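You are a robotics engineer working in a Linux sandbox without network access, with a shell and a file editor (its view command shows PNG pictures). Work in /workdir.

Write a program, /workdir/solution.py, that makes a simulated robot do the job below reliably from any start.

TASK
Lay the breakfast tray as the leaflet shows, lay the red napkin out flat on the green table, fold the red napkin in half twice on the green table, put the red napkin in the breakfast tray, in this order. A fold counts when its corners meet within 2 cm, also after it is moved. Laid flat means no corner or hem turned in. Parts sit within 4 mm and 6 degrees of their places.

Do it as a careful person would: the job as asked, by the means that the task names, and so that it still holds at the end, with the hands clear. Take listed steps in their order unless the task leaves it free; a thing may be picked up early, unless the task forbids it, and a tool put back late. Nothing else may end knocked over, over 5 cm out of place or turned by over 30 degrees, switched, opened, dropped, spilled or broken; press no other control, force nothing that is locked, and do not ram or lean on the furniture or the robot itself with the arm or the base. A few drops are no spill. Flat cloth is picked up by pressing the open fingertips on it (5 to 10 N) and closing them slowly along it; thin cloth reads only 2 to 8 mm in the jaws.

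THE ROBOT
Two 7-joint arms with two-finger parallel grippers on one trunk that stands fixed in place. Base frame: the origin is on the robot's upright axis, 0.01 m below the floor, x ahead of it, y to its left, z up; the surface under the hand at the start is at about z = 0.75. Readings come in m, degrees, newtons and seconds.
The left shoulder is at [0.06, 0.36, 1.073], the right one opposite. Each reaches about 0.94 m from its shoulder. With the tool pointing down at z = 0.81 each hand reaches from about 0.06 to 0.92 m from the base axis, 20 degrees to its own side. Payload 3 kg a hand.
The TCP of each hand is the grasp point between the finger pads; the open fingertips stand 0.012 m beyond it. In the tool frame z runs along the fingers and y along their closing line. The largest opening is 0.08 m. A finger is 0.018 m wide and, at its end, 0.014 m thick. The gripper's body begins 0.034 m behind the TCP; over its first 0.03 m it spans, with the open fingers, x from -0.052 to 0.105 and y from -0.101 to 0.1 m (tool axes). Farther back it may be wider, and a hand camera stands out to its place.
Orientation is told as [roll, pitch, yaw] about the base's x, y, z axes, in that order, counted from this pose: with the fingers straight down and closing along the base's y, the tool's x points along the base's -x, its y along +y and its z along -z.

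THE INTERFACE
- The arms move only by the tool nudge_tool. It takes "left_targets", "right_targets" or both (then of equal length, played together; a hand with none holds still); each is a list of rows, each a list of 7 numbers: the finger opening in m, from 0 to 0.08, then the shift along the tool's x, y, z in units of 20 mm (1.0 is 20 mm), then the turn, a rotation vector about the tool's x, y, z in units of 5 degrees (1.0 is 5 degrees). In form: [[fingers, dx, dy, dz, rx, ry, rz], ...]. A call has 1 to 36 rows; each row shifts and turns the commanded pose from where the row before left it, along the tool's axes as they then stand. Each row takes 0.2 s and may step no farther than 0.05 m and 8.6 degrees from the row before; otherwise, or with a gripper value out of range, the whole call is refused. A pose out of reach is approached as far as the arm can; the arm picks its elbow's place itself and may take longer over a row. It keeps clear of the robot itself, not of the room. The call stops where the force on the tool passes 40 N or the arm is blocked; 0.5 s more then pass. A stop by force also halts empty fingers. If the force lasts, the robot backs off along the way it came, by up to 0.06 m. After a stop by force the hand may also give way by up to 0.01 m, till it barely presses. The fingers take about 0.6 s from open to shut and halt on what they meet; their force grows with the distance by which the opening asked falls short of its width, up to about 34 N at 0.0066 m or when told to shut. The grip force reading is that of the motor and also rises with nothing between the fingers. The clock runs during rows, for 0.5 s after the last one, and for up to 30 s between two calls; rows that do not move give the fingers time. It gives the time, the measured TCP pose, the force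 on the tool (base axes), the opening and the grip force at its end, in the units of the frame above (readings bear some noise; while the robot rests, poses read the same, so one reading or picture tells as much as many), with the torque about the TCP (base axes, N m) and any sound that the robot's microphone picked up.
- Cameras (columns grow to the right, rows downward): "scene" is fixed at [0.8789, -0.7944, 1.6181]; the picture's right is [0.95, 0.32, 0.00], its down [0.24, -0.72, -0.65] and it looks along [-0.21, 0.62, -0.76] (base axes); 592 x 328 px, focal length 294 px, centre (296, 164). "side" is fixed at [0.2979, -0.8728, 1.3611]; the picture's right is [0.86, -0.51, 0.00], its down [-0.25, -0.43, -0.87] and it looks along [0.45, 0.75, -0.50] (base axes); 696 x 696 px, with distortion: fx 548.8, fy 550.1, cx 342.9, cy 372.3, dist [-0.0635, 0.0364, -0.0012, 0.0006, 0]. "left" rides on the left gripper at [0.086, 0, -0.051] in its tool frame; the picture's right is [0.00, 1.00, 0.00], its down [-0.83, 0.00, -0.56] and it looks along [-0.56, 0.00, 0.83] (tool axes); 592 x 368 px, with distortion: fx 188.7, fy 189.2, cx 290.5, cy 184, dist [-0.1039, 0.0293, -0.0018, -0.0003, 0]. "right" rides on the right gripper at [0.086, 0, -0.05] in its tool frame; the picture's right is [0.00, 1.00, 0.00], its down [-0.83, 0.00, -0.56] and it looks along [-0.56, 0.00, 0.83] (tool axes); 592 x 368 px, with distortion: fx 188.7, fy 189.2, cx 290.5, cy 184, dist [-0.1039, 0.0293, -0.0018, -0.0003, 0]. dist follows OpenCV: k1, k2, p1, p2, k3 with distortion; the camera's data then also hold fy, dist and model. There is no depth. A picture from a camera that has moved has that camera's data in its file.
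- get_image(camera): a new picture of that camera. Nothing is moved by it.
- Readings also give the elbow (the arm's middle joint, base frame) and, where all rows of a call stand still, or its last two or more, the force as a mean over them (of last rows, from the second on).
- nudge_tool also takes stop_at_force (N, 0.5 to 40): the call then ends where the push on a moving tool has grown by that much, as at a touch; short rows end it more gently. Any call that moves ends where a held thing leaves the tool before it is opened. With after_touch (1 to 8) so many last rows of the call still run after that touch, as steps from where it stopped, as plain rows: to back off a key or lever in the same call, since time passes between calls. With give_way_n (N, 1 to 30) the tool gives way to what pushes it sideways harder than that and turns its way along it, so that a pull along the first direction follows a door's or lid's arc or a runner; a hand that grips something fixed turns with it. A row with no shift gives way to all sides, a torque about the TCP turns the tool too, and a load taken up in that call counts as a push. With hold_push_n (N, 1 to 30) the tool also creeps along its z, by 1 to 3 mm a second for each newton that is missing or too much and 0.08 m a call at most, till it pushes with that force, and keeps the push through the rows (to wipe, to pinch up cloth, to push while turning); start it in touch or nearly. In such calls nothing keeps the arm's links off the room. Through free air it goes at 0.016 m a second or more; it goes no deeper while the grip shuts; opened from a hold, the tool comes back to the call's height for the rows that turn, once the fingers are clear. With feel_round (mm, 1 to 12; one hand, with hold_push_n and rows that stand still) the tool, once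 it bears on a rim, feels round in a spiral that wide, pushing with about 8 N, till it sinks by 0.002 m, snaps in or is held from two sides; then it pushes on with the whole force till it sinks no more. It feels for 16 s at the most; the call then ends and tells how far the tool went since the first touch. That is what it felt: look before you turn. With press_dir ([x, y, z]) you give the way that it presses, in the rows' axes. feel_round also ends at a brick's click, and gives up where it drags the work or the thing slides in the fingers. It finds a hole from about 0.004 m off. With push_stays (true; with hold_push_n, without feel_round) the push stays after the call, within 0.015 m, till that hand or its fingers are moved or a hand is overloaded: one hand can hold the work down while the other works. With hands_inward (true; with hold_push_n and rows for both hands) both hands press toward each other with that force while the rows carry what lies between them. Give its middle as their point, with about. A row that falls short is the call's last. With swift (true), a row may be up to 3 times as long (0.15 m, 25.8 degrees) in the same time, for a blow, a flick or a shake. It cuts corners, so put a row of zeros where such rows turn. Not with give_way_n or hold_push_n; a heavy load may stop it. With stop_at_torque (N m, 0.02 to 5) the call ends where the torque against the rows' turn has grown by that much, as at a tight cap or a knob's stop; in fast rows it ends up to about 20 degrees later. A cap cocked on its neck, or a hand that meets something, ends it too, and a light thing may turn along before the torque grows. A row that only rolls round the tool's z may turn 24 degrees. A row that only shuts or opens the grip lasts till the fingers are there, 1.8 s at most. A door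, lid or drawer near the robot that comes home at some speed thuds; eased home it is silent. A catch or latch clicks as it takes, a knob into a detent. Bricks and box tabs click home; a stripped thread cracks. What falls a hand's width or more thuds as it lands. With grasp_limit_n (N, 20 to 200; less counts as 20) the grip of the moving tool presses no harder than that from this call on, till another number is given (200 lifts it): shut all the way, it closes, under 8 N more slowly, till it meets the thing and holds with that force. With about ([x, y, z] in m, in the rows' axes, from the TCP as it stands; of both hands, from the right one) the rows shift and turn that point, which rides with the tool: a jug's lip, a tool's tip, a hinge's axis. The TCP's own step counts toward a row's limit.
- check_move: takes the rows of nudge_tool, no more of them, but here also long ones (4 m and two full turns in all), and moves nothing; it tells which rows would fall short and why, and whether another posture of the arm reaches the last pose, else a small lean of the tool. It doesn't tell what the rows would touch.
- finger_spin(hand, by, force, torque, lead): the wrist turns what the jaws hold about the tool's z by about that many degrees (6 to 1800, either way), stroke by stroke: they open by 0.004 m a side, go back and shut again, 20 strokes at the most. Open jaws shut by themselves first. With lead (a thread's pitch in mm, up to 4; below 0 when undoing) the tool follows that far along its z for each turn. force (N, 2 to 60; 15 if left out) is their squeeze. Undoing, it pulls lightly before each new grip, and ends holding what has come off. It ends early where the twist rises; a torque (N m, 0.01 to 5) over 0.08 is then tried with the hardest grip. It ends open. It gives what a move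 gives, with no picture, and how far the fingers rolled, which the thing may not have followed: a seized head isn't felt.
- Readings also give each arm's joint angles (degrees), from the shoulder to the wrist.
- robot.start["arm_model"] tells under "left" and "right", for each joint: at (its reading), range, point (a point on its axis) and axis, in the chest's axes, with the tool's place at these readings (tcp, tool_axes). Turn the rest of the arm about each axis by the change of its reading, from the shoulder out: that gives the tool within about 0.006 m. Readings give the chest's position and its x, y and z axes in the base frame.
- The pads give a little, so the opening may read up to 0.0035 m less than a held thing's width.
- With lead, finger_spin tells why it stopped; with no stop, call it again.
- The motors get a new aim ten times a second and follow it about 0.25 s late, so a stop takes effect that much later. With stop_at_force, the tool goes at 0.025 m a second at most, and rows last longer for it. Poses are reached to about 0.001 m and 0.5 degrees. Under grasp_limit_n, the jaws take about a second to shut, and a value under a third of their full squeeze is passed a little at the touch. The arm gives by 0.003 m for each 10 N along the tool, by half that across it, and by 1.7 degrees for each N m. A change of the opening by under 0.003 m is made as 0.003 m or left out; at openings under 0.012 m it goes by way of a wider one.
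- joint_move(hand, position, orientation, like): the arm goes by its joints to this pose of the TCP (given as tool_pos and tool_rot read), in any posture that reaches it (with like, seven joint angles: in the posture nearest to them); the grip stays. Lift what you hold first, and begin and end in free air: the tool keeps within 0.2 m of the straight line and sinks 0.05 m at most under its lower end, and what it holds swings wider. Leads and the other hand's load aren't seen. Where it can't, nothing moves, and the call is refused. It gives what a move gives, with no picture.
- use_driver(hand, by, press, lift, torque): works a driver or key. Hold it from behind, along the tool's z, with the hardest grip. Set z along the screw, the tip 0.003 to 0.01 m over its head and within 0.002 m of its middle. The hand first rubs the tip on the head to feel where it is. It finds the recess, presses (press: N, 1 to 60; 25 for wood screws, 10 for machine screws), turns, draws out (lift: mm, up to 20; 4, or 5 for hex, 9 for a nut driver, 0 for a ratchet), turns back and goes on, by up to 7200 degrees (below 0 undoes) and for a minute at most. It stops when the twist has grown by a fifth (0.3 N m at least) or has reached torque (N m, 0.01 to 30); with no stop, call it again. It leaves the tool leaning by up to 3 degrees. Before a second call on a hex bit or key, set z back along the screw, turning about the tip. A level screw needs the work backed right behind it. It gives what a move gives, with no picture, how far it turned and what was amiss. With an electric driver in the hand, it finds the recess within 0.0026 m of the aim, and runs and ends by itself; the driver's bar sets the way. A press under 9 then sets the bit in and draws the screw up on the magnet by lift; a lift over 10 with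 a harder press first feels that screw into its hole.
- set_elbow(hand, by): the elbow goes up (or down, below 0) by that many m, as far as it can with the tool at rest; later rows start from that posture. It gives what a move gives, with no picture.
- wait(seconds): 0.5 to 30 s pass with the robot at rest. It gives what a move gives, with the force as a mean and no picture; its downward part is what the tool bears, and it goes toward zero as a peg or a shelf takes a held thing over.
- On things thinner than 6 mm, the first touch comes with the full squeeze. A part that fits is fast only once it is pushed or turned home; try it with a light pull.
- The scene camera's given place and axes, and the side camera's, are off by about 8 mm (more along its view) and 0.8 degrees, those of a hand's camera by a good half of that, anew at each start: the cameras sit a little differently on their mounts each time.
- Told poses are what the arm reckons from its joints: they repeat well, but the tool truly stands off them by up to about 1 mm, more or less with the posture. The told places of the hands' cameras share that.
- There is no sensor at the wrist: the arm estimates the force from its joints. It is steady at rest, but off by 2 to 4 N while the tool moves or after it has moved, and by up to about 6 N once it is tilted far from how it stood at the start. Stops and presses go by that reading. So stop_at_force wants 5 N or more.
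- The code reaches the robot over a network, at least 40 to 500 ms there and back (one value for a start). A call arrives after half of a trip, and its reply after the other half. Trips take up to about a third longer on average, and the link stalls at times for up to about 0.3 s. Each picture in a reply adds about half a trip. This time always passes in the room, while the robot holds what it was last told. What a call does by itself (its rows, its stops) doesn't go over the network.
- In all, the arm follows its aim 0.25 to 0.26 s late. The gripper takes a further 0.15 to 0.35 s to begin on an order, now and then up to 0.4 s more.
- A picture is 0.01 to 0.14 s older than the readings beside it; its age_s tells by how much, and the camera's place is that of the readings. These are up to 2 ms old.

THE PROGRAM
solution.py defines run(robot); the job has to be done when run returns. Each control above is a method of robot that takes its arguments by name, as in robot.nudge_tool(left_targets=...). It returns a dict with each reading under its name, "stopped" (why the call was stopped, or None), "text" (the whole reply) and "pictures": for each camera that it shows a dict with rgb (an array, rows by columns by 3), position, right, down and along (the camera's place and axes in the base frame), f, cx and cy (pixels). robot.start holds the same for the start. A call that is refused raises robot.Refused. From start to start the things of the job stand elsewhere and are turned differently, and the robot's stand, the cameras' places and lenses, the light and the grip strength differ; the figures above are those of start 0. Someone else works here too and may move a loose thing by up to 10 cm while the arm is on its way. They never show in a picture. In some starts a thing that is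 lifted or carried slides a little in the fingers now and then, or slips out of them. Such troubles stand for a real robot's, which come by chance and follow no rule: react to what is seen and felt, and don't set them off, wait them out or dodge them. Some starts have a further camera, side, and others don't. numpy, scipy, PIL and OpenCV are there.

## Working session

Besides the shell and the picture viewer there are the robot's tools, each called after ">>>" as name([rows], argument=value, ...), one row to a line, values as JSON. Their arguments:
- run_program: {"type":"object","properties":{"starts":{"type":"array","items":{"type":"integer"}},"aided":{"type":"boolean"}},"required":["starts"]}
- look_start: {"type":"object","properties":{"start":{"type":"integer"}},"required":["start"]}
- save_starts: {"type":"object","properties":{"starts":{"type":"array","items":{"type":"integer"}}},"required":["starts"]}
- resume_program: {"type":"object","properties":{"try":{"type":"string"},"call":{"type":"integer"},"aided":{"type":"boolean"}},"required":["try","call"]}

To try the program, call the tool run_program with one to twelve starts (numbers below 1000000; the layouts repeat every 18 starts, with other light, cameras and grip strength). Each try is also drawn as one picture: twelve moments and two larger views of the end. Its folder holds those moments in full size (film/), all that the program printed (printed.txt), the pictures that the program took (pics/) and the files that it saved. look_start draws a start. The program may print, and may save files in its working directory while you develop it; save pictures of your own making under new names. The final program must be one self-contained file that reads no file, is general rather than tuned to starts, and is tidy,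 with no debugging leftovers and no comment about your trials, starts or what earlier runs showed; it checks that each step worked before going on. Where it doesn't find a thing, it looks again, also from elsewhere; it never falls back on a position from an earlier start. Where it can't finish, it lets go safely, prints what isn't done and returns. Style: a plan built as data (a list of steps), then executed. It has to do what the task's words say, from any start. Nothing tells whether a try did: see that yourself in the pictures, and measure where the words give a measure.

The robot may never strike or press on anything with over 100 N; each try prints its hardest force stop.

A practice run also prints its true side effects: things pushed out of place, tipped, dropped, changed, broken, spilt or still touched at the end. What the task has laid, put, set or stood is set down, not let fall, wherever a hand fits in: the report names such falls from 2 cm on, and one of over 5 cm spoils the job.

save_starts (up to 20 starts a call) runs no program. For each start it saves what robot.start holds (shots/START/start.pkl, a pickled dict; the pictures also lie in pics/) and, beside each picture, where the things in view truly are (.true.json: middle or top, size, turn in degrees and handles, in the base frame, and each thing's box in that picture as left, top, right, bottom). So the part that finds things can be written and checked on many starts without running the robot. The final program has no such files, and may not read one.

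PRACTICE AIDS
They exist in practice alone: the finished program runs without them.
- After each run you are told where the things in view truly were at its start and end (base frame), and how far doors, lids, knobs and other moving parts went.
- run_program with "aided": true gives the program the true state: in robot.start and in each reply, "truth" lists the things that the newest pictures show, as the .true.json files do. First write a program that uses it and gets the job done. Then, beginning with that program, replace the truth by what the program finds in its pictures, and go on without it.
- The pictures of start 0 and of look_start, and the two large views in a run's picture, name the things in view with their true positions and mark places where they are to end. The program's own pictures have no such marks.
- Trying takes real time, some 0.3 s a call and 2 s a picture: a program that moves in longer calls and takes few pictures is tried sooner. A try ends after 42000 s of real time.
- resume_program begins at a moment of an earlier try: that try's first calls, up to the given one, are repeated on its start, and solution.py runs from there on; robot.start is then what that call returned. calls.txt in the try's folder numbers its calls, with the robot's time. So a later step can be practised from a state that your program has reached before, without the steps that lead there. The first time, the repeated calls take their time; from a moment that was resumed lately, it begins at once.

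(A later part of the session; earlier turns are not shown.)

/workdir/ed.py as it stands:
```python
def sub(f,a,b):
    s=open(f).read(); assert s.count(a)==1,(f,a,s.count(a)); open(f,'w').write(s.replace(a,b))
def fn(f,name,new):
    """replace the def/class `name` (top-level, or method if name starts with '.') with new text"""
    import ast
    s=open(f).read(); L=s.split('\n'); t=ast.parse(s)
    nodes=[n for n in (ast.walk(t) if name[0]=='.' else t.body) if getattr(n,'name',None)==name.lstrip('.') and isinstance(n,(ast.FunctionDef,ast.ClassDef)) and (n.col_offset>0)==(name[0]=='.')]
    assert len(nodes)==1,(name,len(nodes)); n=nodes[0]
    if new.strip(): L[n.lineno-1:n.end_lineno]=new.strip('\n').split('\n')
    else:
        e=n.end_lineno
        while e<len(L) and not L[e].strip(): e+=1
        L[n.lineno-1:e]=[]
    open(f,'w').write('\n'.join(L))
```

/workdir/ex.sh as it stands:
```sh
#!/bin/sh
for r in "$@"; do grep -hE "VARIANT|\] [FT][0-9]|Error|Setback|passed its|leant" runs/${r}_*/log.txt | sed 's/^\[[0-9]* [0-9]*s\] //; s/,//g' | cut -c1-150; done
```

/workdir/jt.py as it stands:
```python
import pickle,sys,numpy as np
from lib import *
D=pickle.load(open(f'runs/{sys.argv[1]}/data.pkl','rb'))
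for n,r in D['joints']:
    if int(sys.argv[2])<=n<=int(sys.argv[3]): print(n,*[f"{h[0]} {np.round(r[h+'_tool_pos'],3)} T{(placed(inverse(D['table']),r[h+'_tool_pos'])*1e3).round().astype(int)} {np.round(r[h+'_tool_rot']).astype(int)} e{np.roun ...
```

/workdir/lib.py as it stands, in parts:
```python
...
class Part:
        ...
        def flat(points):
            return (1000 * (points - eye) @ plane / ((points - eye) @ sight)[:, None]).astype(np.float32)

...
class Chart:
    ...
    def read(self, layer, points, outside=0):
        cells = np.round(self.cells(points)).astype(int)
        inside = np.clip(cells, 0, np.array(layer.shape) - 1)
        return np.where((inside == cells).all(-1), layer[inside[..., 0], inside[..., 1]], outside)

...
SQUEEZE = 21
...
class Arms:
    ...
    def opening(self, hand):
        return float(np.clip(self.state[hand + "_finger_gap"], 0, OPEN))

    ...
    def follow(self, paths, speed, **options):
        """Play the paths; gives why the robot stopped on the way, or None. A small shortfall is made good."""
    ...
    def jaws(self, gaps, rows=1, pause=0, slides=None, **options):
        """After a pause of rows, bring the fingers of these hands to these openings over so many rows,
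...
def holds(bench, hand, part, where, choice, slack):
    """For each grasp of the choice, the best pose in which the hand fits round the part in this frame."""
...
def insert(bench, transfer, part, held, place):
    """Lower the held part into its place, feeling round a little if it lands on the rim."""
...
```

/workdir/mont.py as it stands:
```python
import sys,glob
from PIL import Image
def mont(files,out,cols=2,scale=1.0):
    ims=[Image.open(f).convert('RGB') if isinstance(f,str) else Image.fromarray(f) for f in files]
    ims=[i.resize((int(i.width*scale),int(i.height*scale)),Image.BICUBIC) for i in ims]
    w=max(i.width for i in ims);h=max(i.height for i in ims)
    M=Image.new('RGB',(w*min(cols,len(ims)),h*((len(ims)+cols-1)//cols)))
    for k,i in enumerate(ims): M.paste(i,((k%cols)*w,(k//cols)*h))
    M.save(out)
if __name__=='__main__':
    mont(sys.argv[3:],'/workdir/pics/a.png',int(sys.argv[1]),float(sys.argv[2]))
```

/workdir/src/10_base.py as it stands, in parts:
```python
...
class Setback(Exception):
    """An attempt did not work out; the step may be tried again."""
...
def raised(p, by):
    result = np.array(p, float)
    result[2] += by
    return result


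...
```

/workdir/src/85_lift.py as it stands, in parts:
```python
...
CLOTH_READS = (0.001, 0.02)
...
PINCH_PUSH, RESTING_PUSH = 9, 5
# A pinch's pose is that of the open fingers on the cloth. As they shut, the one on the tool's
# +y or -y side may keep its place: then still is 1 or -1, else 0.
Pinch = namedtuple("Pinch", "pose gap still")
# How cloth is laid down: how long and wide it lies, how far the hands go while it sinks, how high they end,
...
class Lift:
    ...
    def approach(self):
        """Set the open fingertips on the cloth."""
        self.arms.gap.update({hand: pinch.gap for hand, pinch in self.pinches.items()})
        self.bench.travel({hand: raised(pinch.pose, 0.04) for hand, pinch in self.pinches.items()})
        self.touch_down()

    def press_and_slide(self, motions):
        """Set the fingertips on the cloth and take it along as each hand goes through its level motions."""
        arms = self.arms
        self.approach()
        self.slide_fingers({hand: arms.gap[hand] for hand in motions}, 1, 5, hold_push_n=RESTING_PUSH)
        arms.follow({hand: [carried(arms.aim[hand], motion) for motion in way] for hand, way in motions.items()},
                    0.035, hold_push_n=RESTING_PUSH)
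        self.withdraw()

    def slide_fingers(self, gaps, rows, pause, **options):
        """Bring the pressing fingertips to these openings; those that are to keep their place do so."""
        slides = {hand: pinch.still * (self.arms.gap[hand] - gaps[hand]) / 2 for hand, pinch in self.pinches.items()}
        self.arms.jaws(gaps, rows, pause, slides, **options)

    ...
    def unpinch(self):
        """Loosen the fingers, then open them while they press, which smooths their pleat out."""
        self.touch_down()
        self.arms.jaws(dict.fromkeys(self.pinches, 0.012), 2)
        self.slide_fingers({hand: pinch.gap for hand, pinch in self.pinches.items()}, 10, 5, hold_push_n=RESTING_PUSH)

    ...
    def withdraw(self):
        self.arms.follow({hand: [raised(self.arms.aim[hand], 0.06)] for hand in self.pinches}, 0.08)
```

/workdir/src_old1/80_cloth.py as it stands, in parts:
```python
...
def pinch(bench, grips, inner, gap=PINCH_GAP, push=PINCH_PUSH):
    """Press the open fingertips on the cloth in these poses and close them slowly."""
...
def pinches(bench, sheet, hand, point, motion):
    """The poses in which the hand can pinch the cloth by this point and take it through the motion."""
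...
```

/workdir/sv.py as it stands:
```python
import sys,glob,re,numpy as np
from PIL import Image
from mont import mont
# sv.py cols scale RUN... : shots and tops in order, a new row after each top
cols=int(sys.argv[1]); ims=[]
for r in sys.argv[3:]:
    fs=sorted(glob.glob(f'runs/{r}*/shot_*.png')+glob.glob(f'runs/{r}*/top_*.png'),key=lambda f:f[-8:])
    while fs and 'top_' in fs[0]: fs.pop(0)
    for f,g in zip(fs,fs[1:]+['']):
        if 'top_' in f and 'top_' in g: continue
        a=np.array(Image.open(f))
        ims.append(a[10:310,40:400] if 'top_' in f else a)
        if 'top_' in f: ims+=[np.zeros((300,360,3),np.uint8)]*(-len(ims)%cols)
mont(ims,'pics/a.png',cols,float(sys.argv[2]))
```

>>> resume_program(try="092_start57", call=345, aided=true)

```text
start 57: the program ran to its end; ended at 670 s after 23 calls; force stops 0; side effects: red napkin is still touched; picture: runs/109_start57/film.png
truly, at the start (base frame, m): blue juice glass middle [0.822, 0.163, 0.784], turned -35.0 degrees; white egg cup middle [0.513, 0.113, 0.769], turned -177.0 degrees; small honey jar middle [0.625, 0.07, 0.766], turned 128.0 degrees; salt shaker middle [0.408, 0.079, 0.775], turned 156.0 degrees; white egg middle [0.696, 0.129, 0.763], turned -167.0 degrees; red napkin middle [0.656, -0.207, 0.765], its own corners [[0.631, -0.09, 0.763], [0.567, -0.216, 0.746], [0.634, -0.255, 0.767], [0.748, -0.198, 0.743]], 26% lying open; green table top [0.705, -0.159, 0.743], turned -87.0 degrees; breakfast tray top [0.537, -0.492, 0.749], turned -87.0 degrees; egg rest middle [0.435, 0.239, 0.75], turned -87.0 degrees; breakfast tray middle [0.571, -0.49, 0.752], turned -87.0 degrees
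truly, at the end (base frame, m): blue juice glass middle [0.687, -0.406, 0.79], turned -35.0 degrees; white egg cup middle [0.691, -0.464, 0.775], turned 63.0 degrees; small honey jar middle [0.692, -0.522, 0.772], turned 174.0 degrees; salt shaker middle [0.696, -0.574, 0.781], turned -160.0 degrees; white egg middle [0.691, -0.464, 0.813], turned 153.0 degrees; red napkin middle [0.608, 0.097, 0.863], its own corners [[0.662, 0.025, 0.785], [0.646, 0.017, 0.794], [0.648, 0.008, 0.776], [0.656, 0.035, 0.764]], 6% lying open; green table top [0.705, -0.159, 0.743], turned -87.0 degrees; breakfast tray top [0.537, -0.492, 0.749], turned -87.0 degrees; egg rest middle [0.435, 0.239, 0.75], turned -87.0 degrees
```

```bash
cd /workdir; ./ex.sh 108 109; python3 sv.py 5 1 108 109
```

```text
VARIANT {'src': '092_start57' 'g0': [0.08 0.08] 'push': 9 'd': [[0 -0.004] [0 0.004]] 'calls': [[[7 None None 0] [8 0.022 0.022 0]] ['free' 0.018 0.00
F0 [[189 -93] [-172 -83] [-185 -93] [192 -96]]
F1 [[159 -93] [-145 -84] [-157 -93] [165 -93]] [20.5 21.7] [14.0 14.9]
F1 force [-1.5 0.6] [0.1 0.1]
F1 [[161 -95] [-147 -87] [-161 -95] [168 -94]] [4.0 14.9] [27.7 28.5]
F1 force [4.7 3.4] [2.2 18.1]
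F1 [[161 -96] [-149 -87] [-162 -96] [167 -95]] [2.2 15.2] [15.0 16.7]
F2 [-90 -96   8   7] [28 52  1  1] spread 116 [2.2 14.9]
VARIANT {'src': '092_start57' 'g0': [0.08 0.08] 'push': 9 'd': [[0 0.004] [0 -0.004]] 'calls': [[[7 None None 0] [7 0.03 0.03 0]] ['free' 0.009 0.05 1
F0 [[181 -93] [-180 -83] [-193 -93] [184 -96]]
F1 [[158 -92] [-155 -85] [-167 -95] [160 -95]] [29.8 29.8] [13.8 15.0]
F1 force [-0.6 0.0] [0.0 0.1]
F1 [[159 -94] [-155 -86] [-167 -95] [162 -97]] [50.2 50.5] [18.5 19.5]
F1 [[148 -93] [-141 -87] [-153 -97] [156 -93]] [20.1 20.8] [13.9 15.2]
F1 force [-0.6 -0.7] [0.1 0.1]
F1 [[149 -91] [-139 -93] [-149 -103] [161 -87]] [3.1 3.7] [28.0 28.1]
F1 force [1.5 1.7] [1.2 28.2]
F1 [[149 -90] [-139 -94] [-150 -104] [161 -86]] [2.2 3.1] [25.1 26.2]
F2 [ -97  -95 -103  -84] [43 52 34 22] spread 32 [2.2 3.1]
```

View /workdir/pics/a.png

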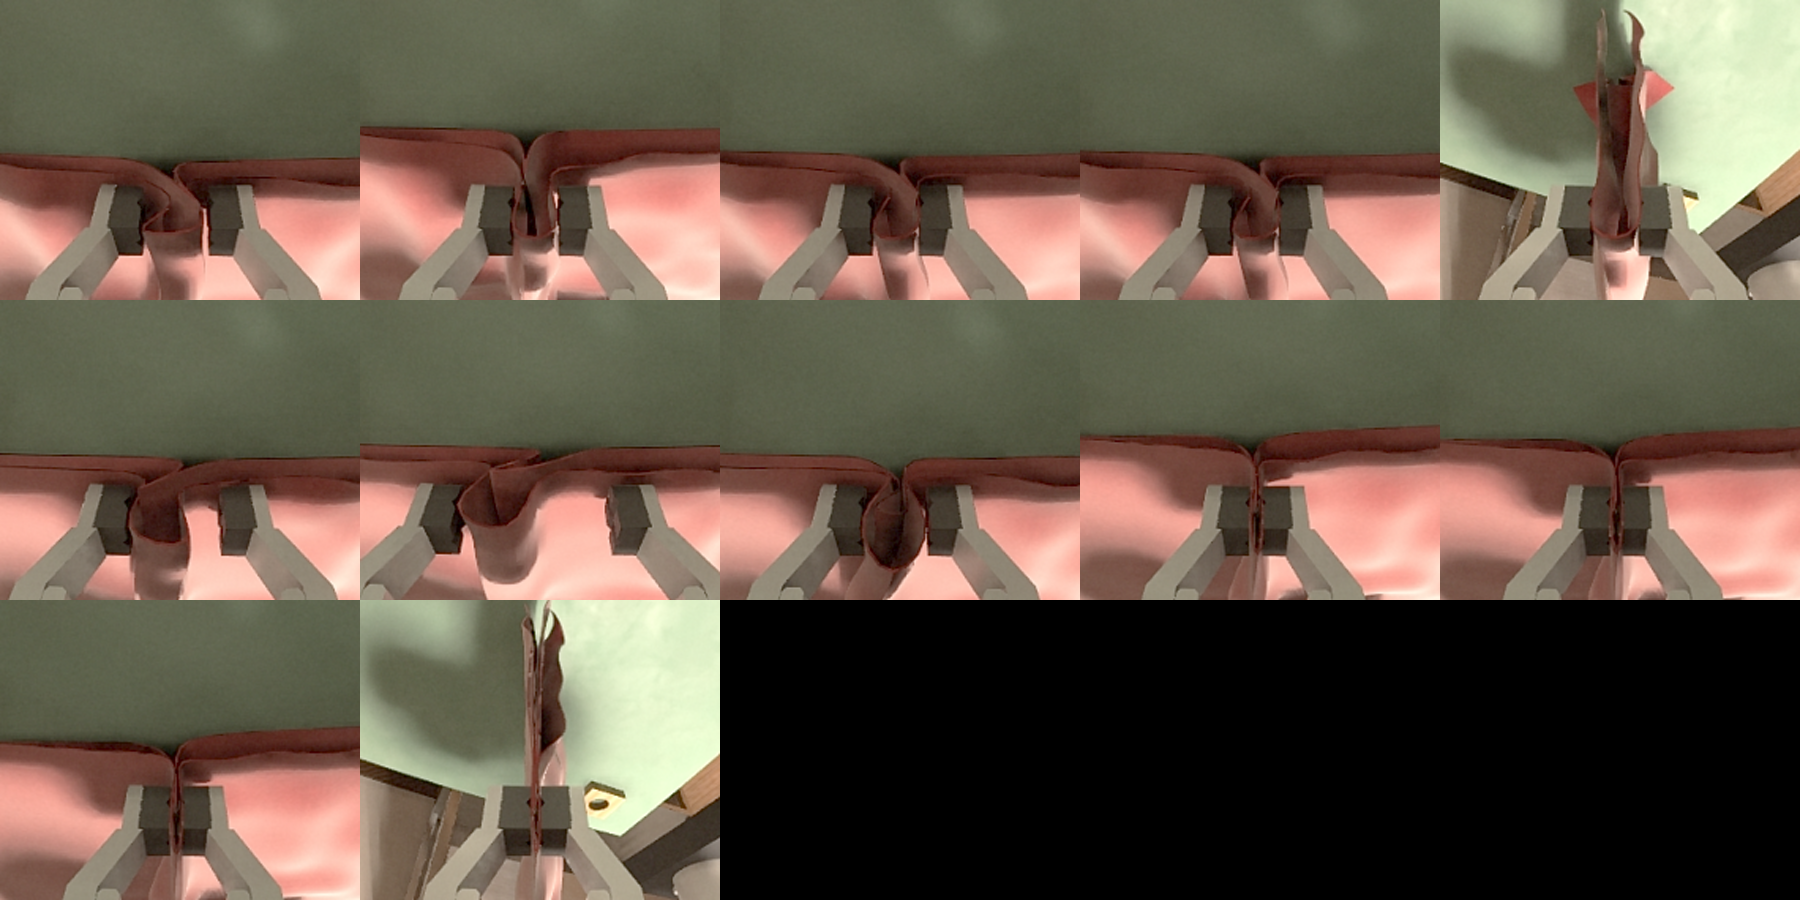

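```bash
cd /workdir && cat src/60_bench.py; tail -25 dev/e10.py; ls dev
```

```text
# ---------------------------------------------------------------- the workplace

TALL, LOW, HEAP = 0.28, 0.02, 0.07
OVER_THINGS = 0.13
STANDPOINTS = [[(0.0, 0.0, 0.34), (0.09, 0.08, 0.34)],
               [(-0.06, -0.08, 0.3), (0.12, 0.0, 0.24)],
               [(-0.05, 0.14, 0.24), (0.12, 0.15, 0.24), (0.0, -0.12, 0.34)]]


class Bench:
    """The arms, and what is known of the table and of the things on it."""

    def __init__(self, robot):
        self.robot, self.arms = robot, Arms(robot)
        self.table = self.table_half = self.tray = self.chart = self.heights = None
        self.views, self.parts, self.laid, self.tried = [], {}, set(), []
        self.napkin, self.creases, self.last_held, self.outcomes = None, np.zeros(2), [], []

    @property
    def top(self):
        return self.table[2, 3]

    def get_bearings(self):
        """Find the table and the tray, and calibrate the hands' cameras."""
        arms = self.arms
        if min(arms.gap.values()) < OPEN:
            arms.jaws(dict.fromkeys(HANDS, OPEN))
        first = [arms.look(hand) for hand in HANDS]
        scene = View(self.robot.get_image(camera="scene")["pictures"]["scene"])
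        self.table, self.table_half = find_table(first + [scene], 0.75)
        views = self.look_from_above()
        for pair in zip(first, views):
            calibrate_on_pads(pair)
        self.table, self.table_half = find_table(views, self.top)
        tray = find_tray(views, Chart(views, self.table, self.table_half - 0.02, 0.003))
        views += self.look_at_tray(tray)
        self.tray = calibrate_on_tray(views, tray)
        if support(views[2:], tray_outline, self.tray)[0] < 0.3:
            raise Setback("the tray could not be measured")
        self.table, self.table_half = find_table(views[:2], self.tray[2, 3])
        self.map_table(views[:2])

    def look_from_above(self, ahead=0.0, aside=0.0, height=0.34):
        x, y = min(self.table[0, 3] - 0.08, 0.56) + ahead, self.table[1, 3] + 0.02 + aside
        self.arms.raise_elbows()
        self.travel({hand: pose([x - (hand == "right") * max(ahead, 0), y + 0.24 * SIDE[hand], self.top + height],
                                0, 20) for hand in HANDS})
        return [self.arms.look(hand) for hand in HANDS]

    def look_around(self, standpoints):
        return [view for standpoint in standpoints for view in self.look_from_above(*standpoint)]

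    def look_at_tray(self, tray):
        views = []
        for point, yaw, lean in (([0.05, 0, 0.15], 0, 15), ([0.06, 0.05, 0.13], 60, 0)):
            self.arms.go("right", pose(placed(tray, point), bearing(tray[:, 0]) + yaw, lean))
            views.append(self.arms.look("right"))
        return views

    def survey(self, standpoints):
        """Look over the whole table, measure the tray and chart what stands where."""
        views = self.look_around(standpoints)
        if support(views, tray_border, self.tray)[0] < 0.4:
            tray = find_tray(views, Chart(views, self.table, self.table_half - 0.02, 0.003))
            tray[2, 3] = self.top
            self.note_tray(tray)
        close = self.look_at_tray(self.tray)
        for view, part in product(close, self.laid):
            view.ignore(placed(self.parts[part], part.skin))
        _, tray = best_shift(close, tray_outline, self.tray, square_of_shifts(0.006, 0.001))
        self.note_tray(refined(close, tray_outline, tray, [0.003, 0.003, 0, 0, 0, 1], (4, 2)))
        self.map_table(views)

    def follow_tray(self, views):
        """Measure the tray anew by what shows of its border, in case it was nudged."""
        turned = [self.tray @ level_frame([0, 0, 0], turn) for turn in range(-9, 10, 3)]
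        score, tray = max((best_shift(views, tray_border, tray, square_of_shifts(0.045, 0.003)) for tray in turned),
                          key=lambda result: result[0])
        if score < 0.25:
            raise Setback("the tray is not in view")
        self.note_tray(refined(views, tray_border, tray, [0.005, 0.005, 0, 0, 0, 2], (4, 2)))
        self.map_table(self.views)

    def note_tray(self, tray):
        for part in self.laid:
            self.parts[part] = tray @ inverse(self.tray) @ self.parts[part]
        self.tray = tray

    def map_table(self, views):
        """Chart the table: how high the tray, the leaflet and other things stand on it."""
        self.views = views
        self.chart = chart = Chart(views, self.table, self.table_half - 0.012, 0.003)
        in_tray = placed(inverse(self.tray), chart.points)[..., :2]
        self.on_tray = (abs(in_tray) < TRAY_HALF + 0.004).all(-1)
        hollow = (abs(in_tray - TRAY_BED[:2]) < TRAY_BED_HALF).all(-1)
        hollow |= np.any([norm(in_tray - well[:2]) < 0.004 for well in WELLS], axis=0)
        self.ground = np.select([hollow, self.on_tray], [TRAY_FLOOR, TRAY_TOP])
        others = ndimage.binary_fill_holes(~chart.bare & ~chart.cloth & ~self.on_tray) & ~chart.cloth
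        self.tall = others & (chart.distance_to(chart.opened(others, 0.05)) < 0.025)
        leaning = np.minimum(LOW + 3.2 * chart.cell * np.cumsum(self.tall, axis=0), TALL)
        low = chart.opened(others & chart.covered & (chart.distance_to(chart.cloth) > 0.025), 0.006)
        self.fixed = np.select([self.tall, low], [leaning, LOW], self.ground)
        self.note_heights()

    def note_heights(self, without=None):
        """Make the maps of what a hand must stay above: with a narrow and with a wide berth."""
        heights = self.fixed.astype(np.float32)
        for part, where in sorted(self.parts.items(), key=lambda item: item[0] is not without):
            skin = placed(where, part.skin)
            apart = norm((self.chart.points - where[:3, 3])[..., :2]) - norm((skin - where[:3, 3])[:, :2]).max()
            if part is not without:
                heights[apart < 0] = skin[:, 2].max() - self.top
            elif skin[:, 2].min() < self.top + 0.003:
                heights[(apart < 0.03) & ~self.tall & ~self.on_tray] = 0
        self.heights = [cv2.dilate(heights, cv2.getStructuringElement(cv2.MORPH_ELLIPSE, (n, n))) for n in (3, 7, 13)]

    def clearance(self, points, berth=0):
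        return (points[..., 2] - self.top - self.chart.read(self.heights[berth], points)).min()

    def room(self, hand, p):
        """By how much the pose is within reach, and the hand and its wrist clear of things and of the wall behind."""
        body = np.vstack([placed(tool_frame(p), HAND_BODY), placed(self.arms.wrist_frame(hand, p), UNDER_WRIST)])
        return min(self.arms.ease(hand, p), self.clearance(body, 1) - 0.008, self.before_wall(body).min())

    def before_wall(self, points):
        return self.table_half[0] - 0.005 - (points - self.table[:3, 3]) @ self.table[:3, 0]

    def within_edges(self, points):
        return (self.table_half - abs(placed(inverse(self.table), points)[..., :2])).min(axis=-1)

    def reaching(self, hand, point, yaw):
        """The pose at this point with the fingers down, or leaning no more than it takes to have room there."""
        upright, outward = pose(point, yaw), self.arms.outward(hand, point)
        if self.room(hand, upright) > 0.004:
            return upright
        poses = [pose(point, yaw, lean) for lean in sorted(range(-18, 25, 3), key=abs)]
        if point[2] > self.top + 0.09 and norm(outward) > 0.5:
            poses += [tipped(upright, outward, tilt) for tilt in range(3, 61, 3)]
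        return max(poses, key=lambda p: min(self.room(hand, p), 0.006))

    def times_tried(self, p):
        """How often fingers have stood about like this of late, to no avail."""
        return sum(norm(q[:2] - p[:2]) < 0.025 and abs(wrapped(q[5] - p[5], 0, 180)) < 25 for q in self.tried)

    def aloft(self, hand, p, height):
        """The pose raised to at least this height, and moved in or out as far as the arm needs there."""
        up, outward = at_height(p, max(p[2], self.top + height)), np.r_[unit(self.arms.outward(hand, p)), 0, 0, 0]
        return max((up + by * outward for by in (0, 0.02, -0.02, 0.04, -0.04)),
                   key=lambda q: min(self.arms.ease(hand, q), 0.005))

    def route(self, hand, goal, height):
        """Up, across and down to the goal, in a bow toward the robot if something tall is in the way."""
        start, goal = self.arms.aim[hand], self.arms.unwound(hand, goal)
        up, over = (self.aloft(hand, p, height) for p in (start, goal))
        for bow in (0.0, 0.06, 0.12, 0.2):
            back = np.r_[-bow * self.table[:3, 0], 0, 0, 0]
            way = [up, 0.8 * up + 0.2 * over + back, 0.2 * up + 0.8 * over + back, over]
            passed = np.vstack([np.linspace(a, b, 8)[1:] for a, b in zip(way, way[1:])])[2:-3]
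            if self.heights is None or min(self.clearance(placed(tool_frame(p), HAND_BODY), 1) for p in passed) > 0:
                break
        return way + [goal]

    def travel(self, goals, height=OVER_THINGS, speed=0.24):
        self.arms.move({hand: self.route(hand, goal, height) for hand, goal in goals.items()}, speed)

    def untangle(self):
        """Bring the hands apart and up, and the arms into a plain posture. A wrist bent backward rises only outstretched."""
        arms = self.arms
        arms.raise_elbows()
        apart = np.r_[0.025 * unit(arms.aim["left"][:2] - arms.aim["right"][:2]), 0, 0, 0, 0]
        arms.follow({hand: [arms.aim[hand] + side * apart] for hand, side in SIDE.items()}, 0.05)
        for hand in HANDS:
            up = self.aloft(hand, pose(arms.aim[hand][:3], arms.aim[hand][5]), 0.34)
            if arms.state[hand + "_joint angles"][5] < 0:
                up = tipped(up, arms.outward(hand, up), 55)
            arms.follow({hand: [up]}, 0.1)
            if arms.aim[hand][2] > self.top + 0.3:
                arms.swing(hand, self.reaching(hand, up[:3], MIDDLE_YAW[hand]), ELBOW_UP[1])

    def parked(self, hand):
        return pose([0.36, min(0.54 * SIDE[hand], max(self.table[1, 3] + 0.6, 0.36)), self.top + 0.34])

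    def send(self, hand, goal, **options):
        """Bring one hand to the goal and the other one out of its way."""
        idle = other(hand)
        if norm(self.arms.aim[idle][:2] - goal[:2]) < 0.3:
            self.travel({idle: self.parked(idle)})
        self.travel({hand: goal, idle: self.parked(idle)}, **options)


        g = {h: x for h, x in ((C, gc), (O, go)) if x is not None}
        n = max(2, round(max(abs(a.gap[h] - x) for h, x in g.items()) / V.get('rate', .005)))
        if push > 0: a.jaws(g, n, 6, dict.fromkeys(g, 0), hold_push_n=push, grasp_limit_n=21, push_stays=True)
        else:
            a.follow({h: [raised(a.aim[h], -push)] for h in g}, .02); a.jaws(g, n, grasp_limit_n=21)
        zoom(b, O); log('F1', inlift(l), gaps(b), [round(float(1e3 * (a.measured(h)[2] - b.top - FINGERTIP)), 1) for h in HANDS])
def in_place(b, V):
    a = b.arms; b.reaching = lambda h, p, y: pose(p, y)
    l = Lift(b, {h: Pinch(at_height(a.aim[h], b.top + FINGERTIP), a.gap[h], 0) for h in HANDS}, a.aim['left'][5] + 270)
    a.gap.update(zip(HANDS, V['g0']))
    a.move({h: [a.aim[h] + np.r_[placed(level_frame([0, 0, 0], a.aim[h][5]), [*d, 0]), 0, 0, 0]] for h, d in zip(HANDS, V.get('d', [[0, 0]] * 2))})
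    sequence(b, l, V, 'left', 'right')
    a.aim = {h: a.measured(h) for h in HANDS}
    l = Lift(b, {h: Pinch(at_height(a.aim[h], b.top + FINGERTIP), a.gap[h], 0) for h in HANDS}, a.aim['left'][5] + 270)
    a.follow({h: [raised(a.aim[h], .008)] for h in HANDS}, .02)
    l.lead(behind(l.place, 0, .21), speed=.08); zoom(b, 'right'); zoom(b, 'left'); log('F2', inlift(l))
    start, *onward = descent(np.r_[.385, 0, .028, 182], SECOND_FOLD.drape._replace(run=.315))
    l.lead(start, speed=.2); l.trail = V.get('tilt', 55); l.lead(start); a.rest(1); l.lead(*onward, speed=.08); l.push_over()
    log('F4', inlift(l), rel()); shot(b, 'left')
def run(robot):
    P = variant(); b = restored(robot, P.get('src', '034_start7'))
    if P['f'] == 'in_place': return in_place(b, P)
    b.map_table(b.look_from_above()); b.napkin = at_height(np.array(Spy.me.truth['red napkin']['centre']), b.top)
    globals()[P['f']](b, P)
run = spied(run)
base0.py
cd.py
debug.py
e1.py
e10.py
e11.py
e12.py
e13.py
e2.py
e3.py
e4.py
e5.py
e6.py
e7.py
e8.py
e9.py
fx.py
queue.json
r1.py
r2.py
r3.py
r4.py
x.py
x_fold.py
```

```bash
cd /workdir && grep -hE "KSHOT|CHECK 2" runs/092_start*/log.txt | cut -c1-150; python3 sv.py 3 1.5 092
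```

```text
[879 1768s] CHECK 2 True [191 191 191 187] 2 [ 7 11  3  6] [39, 13, 11, 27, 38, 13]
[900 1808s] KSHOT out [38, 12, 10, 26, 38, 13]
[904 1819s] KSHOT in [38, 12, 10, 26, 38, 13]
[617 1280s] CHECK 2 False [178 183 218 181] 10 [ 5 13 17 11] [9, 27, 33, 29, 34, 6]
[995 2123s] CHECK 2 True [191 181 177 183] 5 [16  8  9  6] [19, 7, 32, 15, 29, 31]
[1016 2164s] KSHOT out [19, 6, 32, 14, 30, 31]
[1020 2174s] KSHOT in [19, 6, 32, 14, 30, 31]
[358 663s] CHECK 2 False [187 186 210 186] 7 [ 8  6 11 10] [5, 25, 30, 25, 29, 5]
[696 1359s] CHECK 2 False [192 203 193 181] 9 [ 9  6 14  2] [24, 15, 10, 33, 33, 7]
[1000 1986s] CHECK 2 False [188 186 210 186] 3 [ 7  6 12 10] [15, 33, 33, 20, 32, 27]
[436 867s] CHECK 2 False [201 193 179 186] 7 [16 11 13  6] [27, 19, 4, 20, 23, 16]
[679 1403s] CHECK 2 True [183 184 187 182] 4 [12  3  5 11] [3, 5, 57, 6, 55, 53]
[701 1449s] KSHOT out [4, 6, 57, 5, 54, 53]
[705 1460s] KSHOT in [4, 6, 57, 5, 54, 53]
[627 1260s] CHECK 2 False [183 200 192 186] 12 [ 4  2 16  3] [2, 20, 17, 19, 17, 10]
[843 1734s] CHECK 2 False [207 188 189 188] 12 [ 8 17  6 10] [15, 35, 14, 27, 7, 23]
[478 919s] CHECK 2 False [210 186 188 186] 6 [16 13  6  6] [9, 24, 24, 32, 33, 8]
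[857 1742s] CHECK 2 False [195 200 191 182] 8 [ 5 12  9  9] [32, 15, 12, 23, 35, 12]
[697 1333s] CHECK 2 False [166 189 191 175] 3 [ 2  7 11 14] [21, 26, 20, 18, 31, 23]
[986 1963s] CHECK 2 True [191 185 190 183] 2 [7 9 6 7] [12, 6, 9, 9, 12, 6]
[1007 2000s] KSHOT out [11, 5, 8, 9, 12, 5]
[1011 2011s] KSHOT in [11, 5, 8, 9, 12, 5]
[971 2178s] CHECK 2 False [204 179 189 185] 5 [11  9  8  8] [35, 32, 12, 10, 24, 20]
[467 924s] CHECK 2 False [187 189 195 175] 9 [16  6  5  8] [1, 3, 12, 3, 13, 11]
```

View /workdir/pics/a.png

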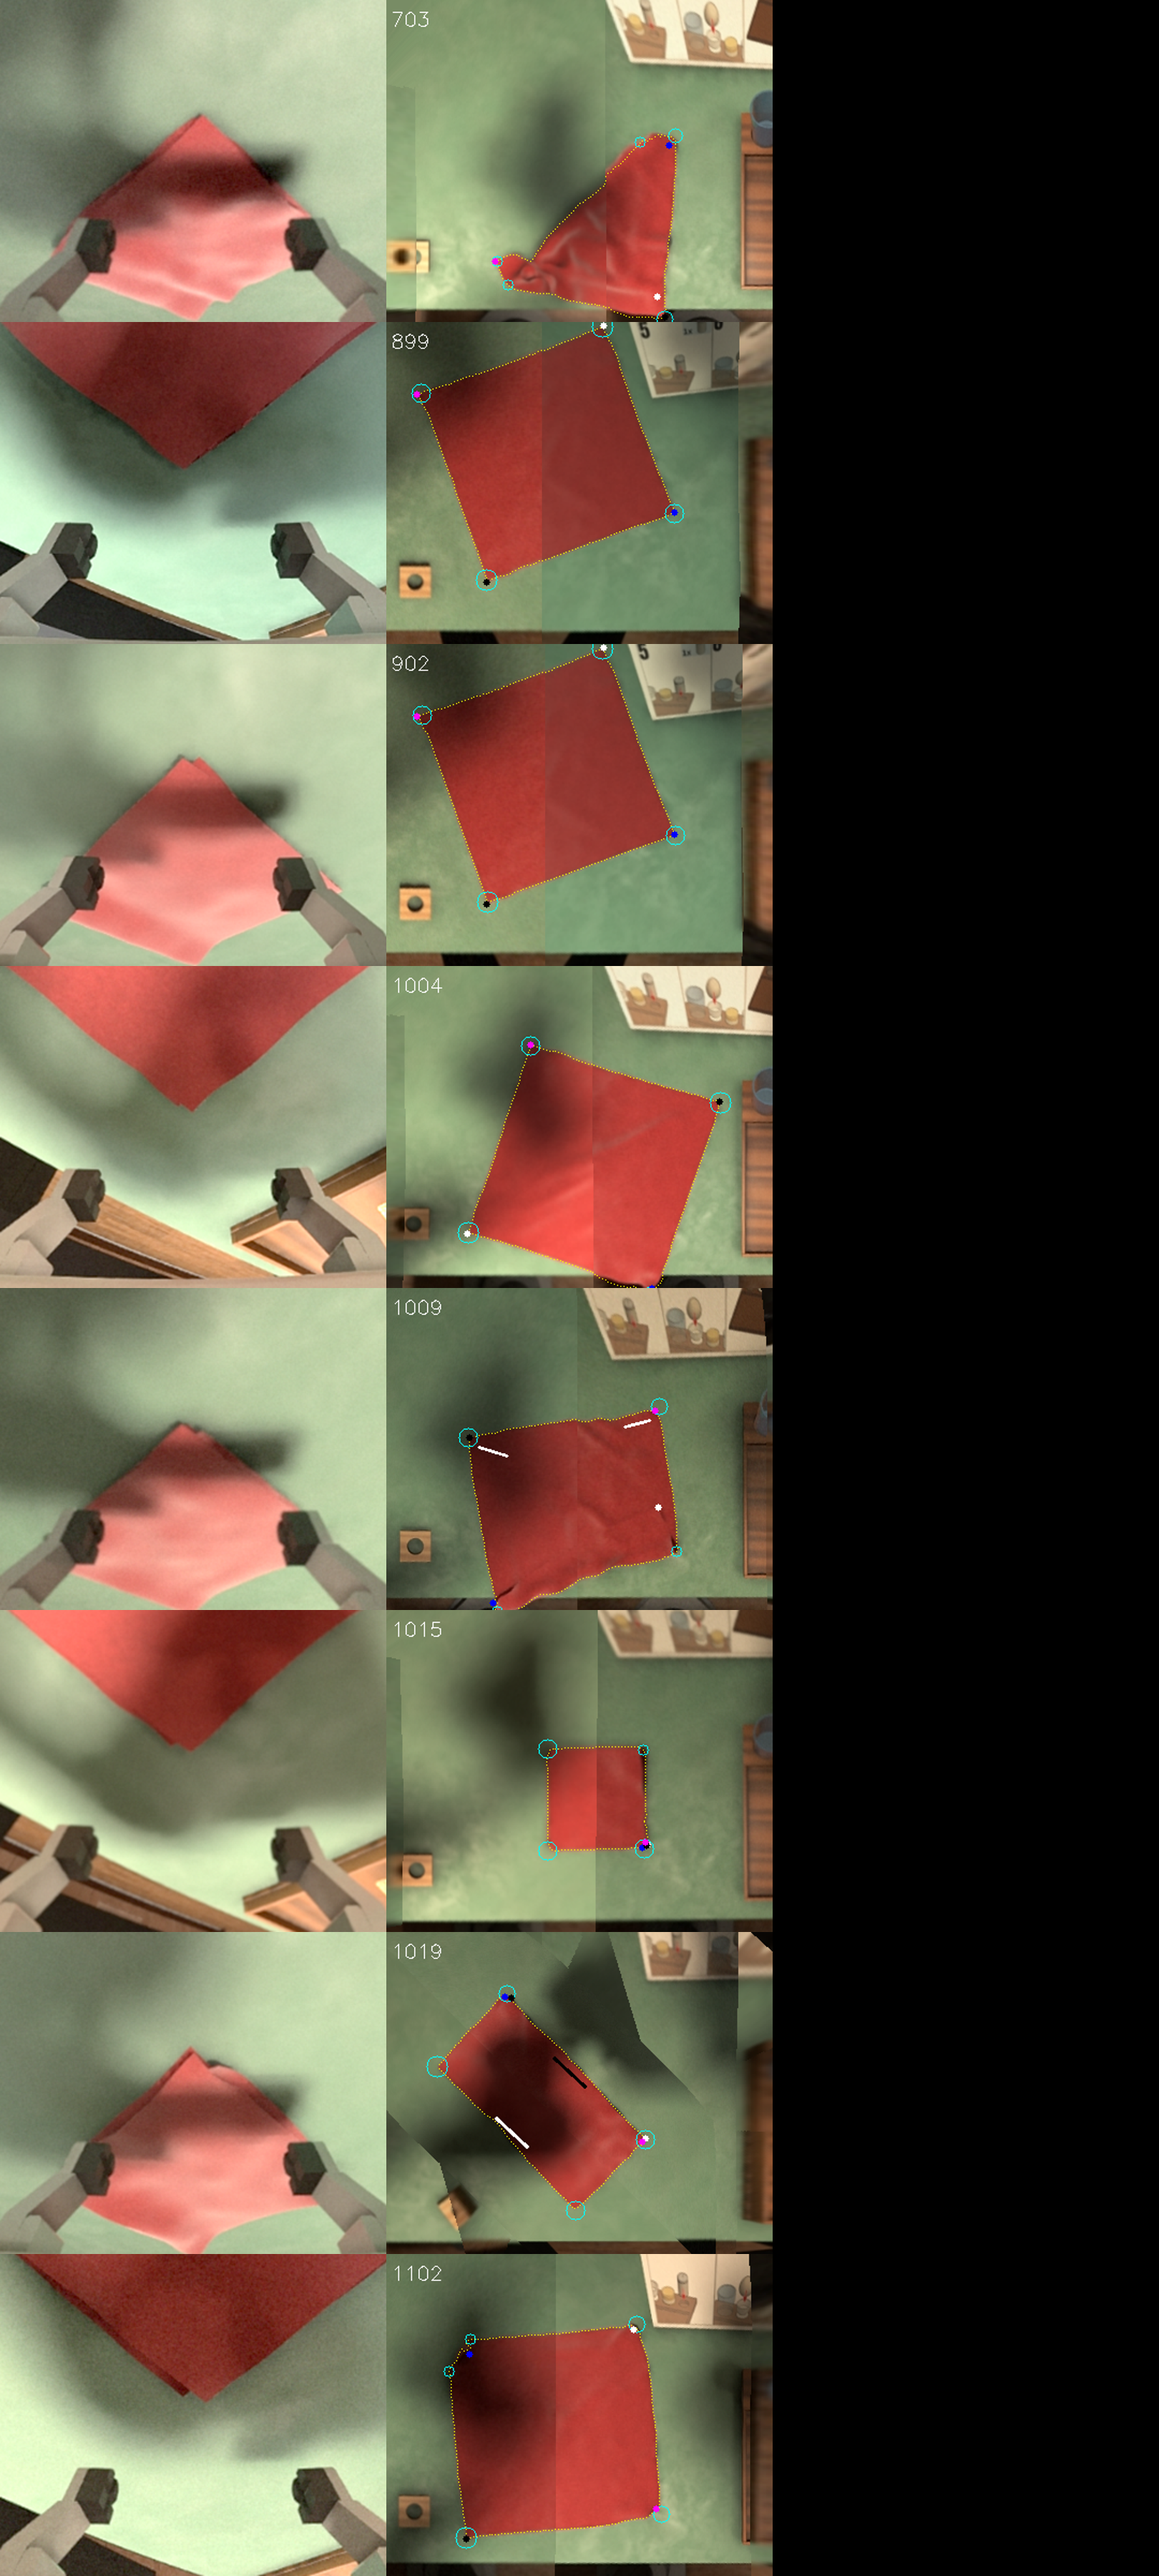

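```bash
cd /workdir && rm -rf src_old10 && cp -r src src_old10
cat > /tmp/e.py <<'EOF'
import sys; sys.path.insert(0,'/workdir')
from ed import *
L='src/85_lift.py'; N='src/90_napkin.py'
sub(L,'''# +y or -y side may keep its place: then still is 1 or -1, else 0.
Pinch = namedtuple("Pinch", "pose gap still")''','''# +y or -y side may keep its place: then still is 1 or -1, else 0. It reads within a range once it holds.
Pinch = namedtuple("Pinch", "pose gap still reads", defaults=[0, CLOTH_READS])''')
fn(L,'.close','''
    def close(self, push=PINCH_PUSH):
        """Shut the pressing fingers gently; where they stall on a blunt ridge, squeeze it flat."""
        arms, shut = self.arms, dict.fromkeys(self.pinches, 0.0)
        self.slide_fingers(shut, 12, 7, hold_push_n=push, grasp_limit_n=SQUEEZE)
        stalled = {hand: 0.0 for hand in self.pinches if arms.opening(hand) > 0.008}
        for squeeze in (200, SQUEEZE) if stalled else ():
            arms.jaws(stalled, 1, 5, grasp_limit_n=squeeze)
        self.rise(0.008, 0.02)

    def gather(self):
        """Push two layers up into a ridge that stands by itself, and shut the fingers well above its foot.

        Down on the table, they would draw in more of the upper layer than of the lower one.
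        """
        self.slide_fingers(dict.fromkeys(self.pinches, 0.022), 8, 7, hold_push_n=PINCH_PUSH, grasp_limit_n=SQUEEZE)
        self.rise(0.017, 0.02)
        self.arms.jaws(dict.fromkeys(self.pinches, 0.0), 4)
''')
fn(L,'.take','''
    def take(self, closing=close):
        """Press the open fingertips on the cloth, close them slowly along it and make sure that they hold it."""
        bench = self.bench
        earlier, bench.tried = bench.tried, bench.tried + [pinch.pose for pinch in self.pinches.values()]
        self.approach()
        closing(self)
        self.way_in = {hand: [] for hand in self.pinches}
        missed = [pinch.pose for hand, pinch in self.pinches.items()
                  if not pinch.reads[0] < self.arms.opening(hand) < pinch.reads[1]]
        if missed:
            bench.tried = earlier + missed
            self.unpinch()
            self.rise()
            raise Setback("the fingers did not catch the napkin")
''')
fn(L,'.withdraw','''
    def rise(self, height=0.06, speed=0.08):
        self.arms.follow({hand: [raised(self.arms.aim[hand], height)] for hand in self.pinches}, speed)
''')
for f in L,N:
    s=open(f).read().replace('.withdraw()','.rise()'); open(f,'w').write(s)
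EOF
python3 /tmp/e.py; grep -n "withdraw\|\.take(" src/*.py; sed -n 1,30p src/10_base.py; python3 jt.py 105_start57 1 14 | cut -c1-200; python3 jt.py 092_start57 345 349 | cut -c1-200
```

```text
src/90_napkin.py:145:    lift.take()
src/90_napkin.py:181:    lift.take()
src/90_napkin.py:202:        lift.take()
src/90_napkin.py:340:    lift.take(reads=fold.reads)
src/90_napkin.py:405:    lift.take(RESTING_PUSH)
"""Lay the breakfast tray, then spread the napkin, fold it twice and put it in the tray.

The job is the list PLAN at the end of this file. Lengths are in metres and angles in degrees.
A tool pose is [x, y, z, roll, pitch, yaw] as the robot reads it; a frame is a 4 x 4 matrix.
"""
from collections import namedtuple
from contextlib import suppress
from copy import copy
from functools import cached_property
from itertools import combinations, islice, product

import cv2
import numpy as np
from scipy import ndimage
from scipy.optimize import least_squares
from scipy.spatial.distance import cdist
from scipy.spatial.transform import Rotation

HANDS = ("left", "right")
UP = np.array([0.0, 0.0, 1.0])


class Setback(Exception):
    """An attempt did not work out; the step may be tried again."""


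class Blocked(Setback):
    """An arm did not get where it was sent."""


1 l [0.564 0.169 0.794] T[-127  336   52] [  0   0 -61] e[0.31 0.44 1.27] F[ 1 -1  1] r [0.641 0.032 0.795] T[-57 195  52] [  0   0 119] e[ 0.39 -0.36  1.09] F[-2  0  0]
4 l [0.563 0.169 0.772] T[-128  336   30] [  0   0 -60] e[0.32 0.44 1.25] F[1 0 2] r [0.641 0.032 0.772] T[-57 196  30] [  0   0 119] e[ 0.39 -0.36  1.08] F[0 0 0]
5 l [0.564 0.169 0.76 ] T[-127  336   18] [  0   0 -61] e[0.32 0.44 1.25] F[ 0 -2  1] r [0.641 0.033 0.76 ] T[-57 196  18] [  0   0 119] e[ 0.39 -0.35  1.08] F[0 0 1]
6 l [0.564 0.169 0.756] T[-127  336   14] [  0   0 -61] e[0.33 0.44 1.25] F[ 1 -2  9] r [0.641 0.033 0.757] T[-56 196  15] [  0   0 119] e[ 0.39 -0.35  1.08] F[-2  0  9]
8 l [0.564 0.169 0.77 ] T[-127  336   27] [  0   0 -61] e[0.32 0.44 1.25] F[1 0 1] r [0.641 0.032 0.77 ] T[-57 196  27] [  0   0 119] e[ 0.39 -0.35  1.09] F[0 0 0]
9 l [0.564 0.169 0.77 ] T[-127  336   27] [  0   0 -61] e[0.32 0.44 1.25] F[1 0 1] r [0.641 0.033 0.77 ] T[-57 196  27] [  0   0 119] e[ 0.39 -0.35  1.09] F[0 0 2]
11 l [0.564 0.17  0.78 ] T[-127  336   37] [  0   0 -61] e[0.32 0.44 1.26] F[0 0 0] r [0.641 0.032 0.779] T[-57 196  37] [  0   0 119] e[ 0.39 -0.35  1.09] F[-1 -1 -1]
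12 l [0.563 0.169 0.952] T[-128  336  210] [  0   0 -61] e[0.22 0.44 1.34] F[ 2 -2  0] r [0.642 0.032 0.952] T[-56 195 210] [  0   0 119] e[ 0.37 -0.36  1.17] F[-2  0  0]
13 l [0.562 0.169 0.952] T[-129  336  209] [  0   0 -61] e[0.22 0.44 1.34] F[ 2 -2  0] r [0.642 0.032 0.952] T[-56 195 210] [  0   0 119] e[ 0.37 -0.37  1.17] F[-1  0  0]
345 l [0.564 0.17  0.794] T[-127  336   52] [  0   0 -61] e[0.31 0.44 1.27] F[ 2 -1  0] r [0.641 0.032 0.795] T[-57 196  52] [  0   0 120] e[ 0.39 -0.36  1.09] F[0 0 0]
346 l [0.563 0.169 0.759] T[-128  336   17] [  0   0 -61] e[0.32 0.44 1.25] F[ 1 -1  1] r [0.641 0.033 0.759] T[-57 196  17] [  0   0 120] e[ 0.39 -0.35  1.08] F[0 0 0]
347 l [0.564 0.168 0.756] T[-127  335   14] [  0   0 -61] e[0.33 0.44 1.25] F[ 2 -1  7] r [0.641 0.033 0.757] T[-56 196  15] [  0   0 120] e[ 0.39 -0.35  1.08] F[-2 -1 10]
348 l [0.564 0.17  0.761] T[-127  337   19] [  0   0 -61] e[0.32 0.44 1.25] F[ 0 -2  0] r [0.641 0.032 0.76 ] T[-57 196  17] [  0   0 120] e[ 0.39 -0.35  1.08] F[0 1 0]
349 l [0.564 0.171 0.952] T[-127  337  209] [  0   0 -61] e[0.22 0.44 1.35] F[ 2 -1 -1] r [0.642 0.033 0.952] T[-56 196 210] [  0   0 119] e[ 0.37 -0.36  1.17] F[-2  0  0]
```

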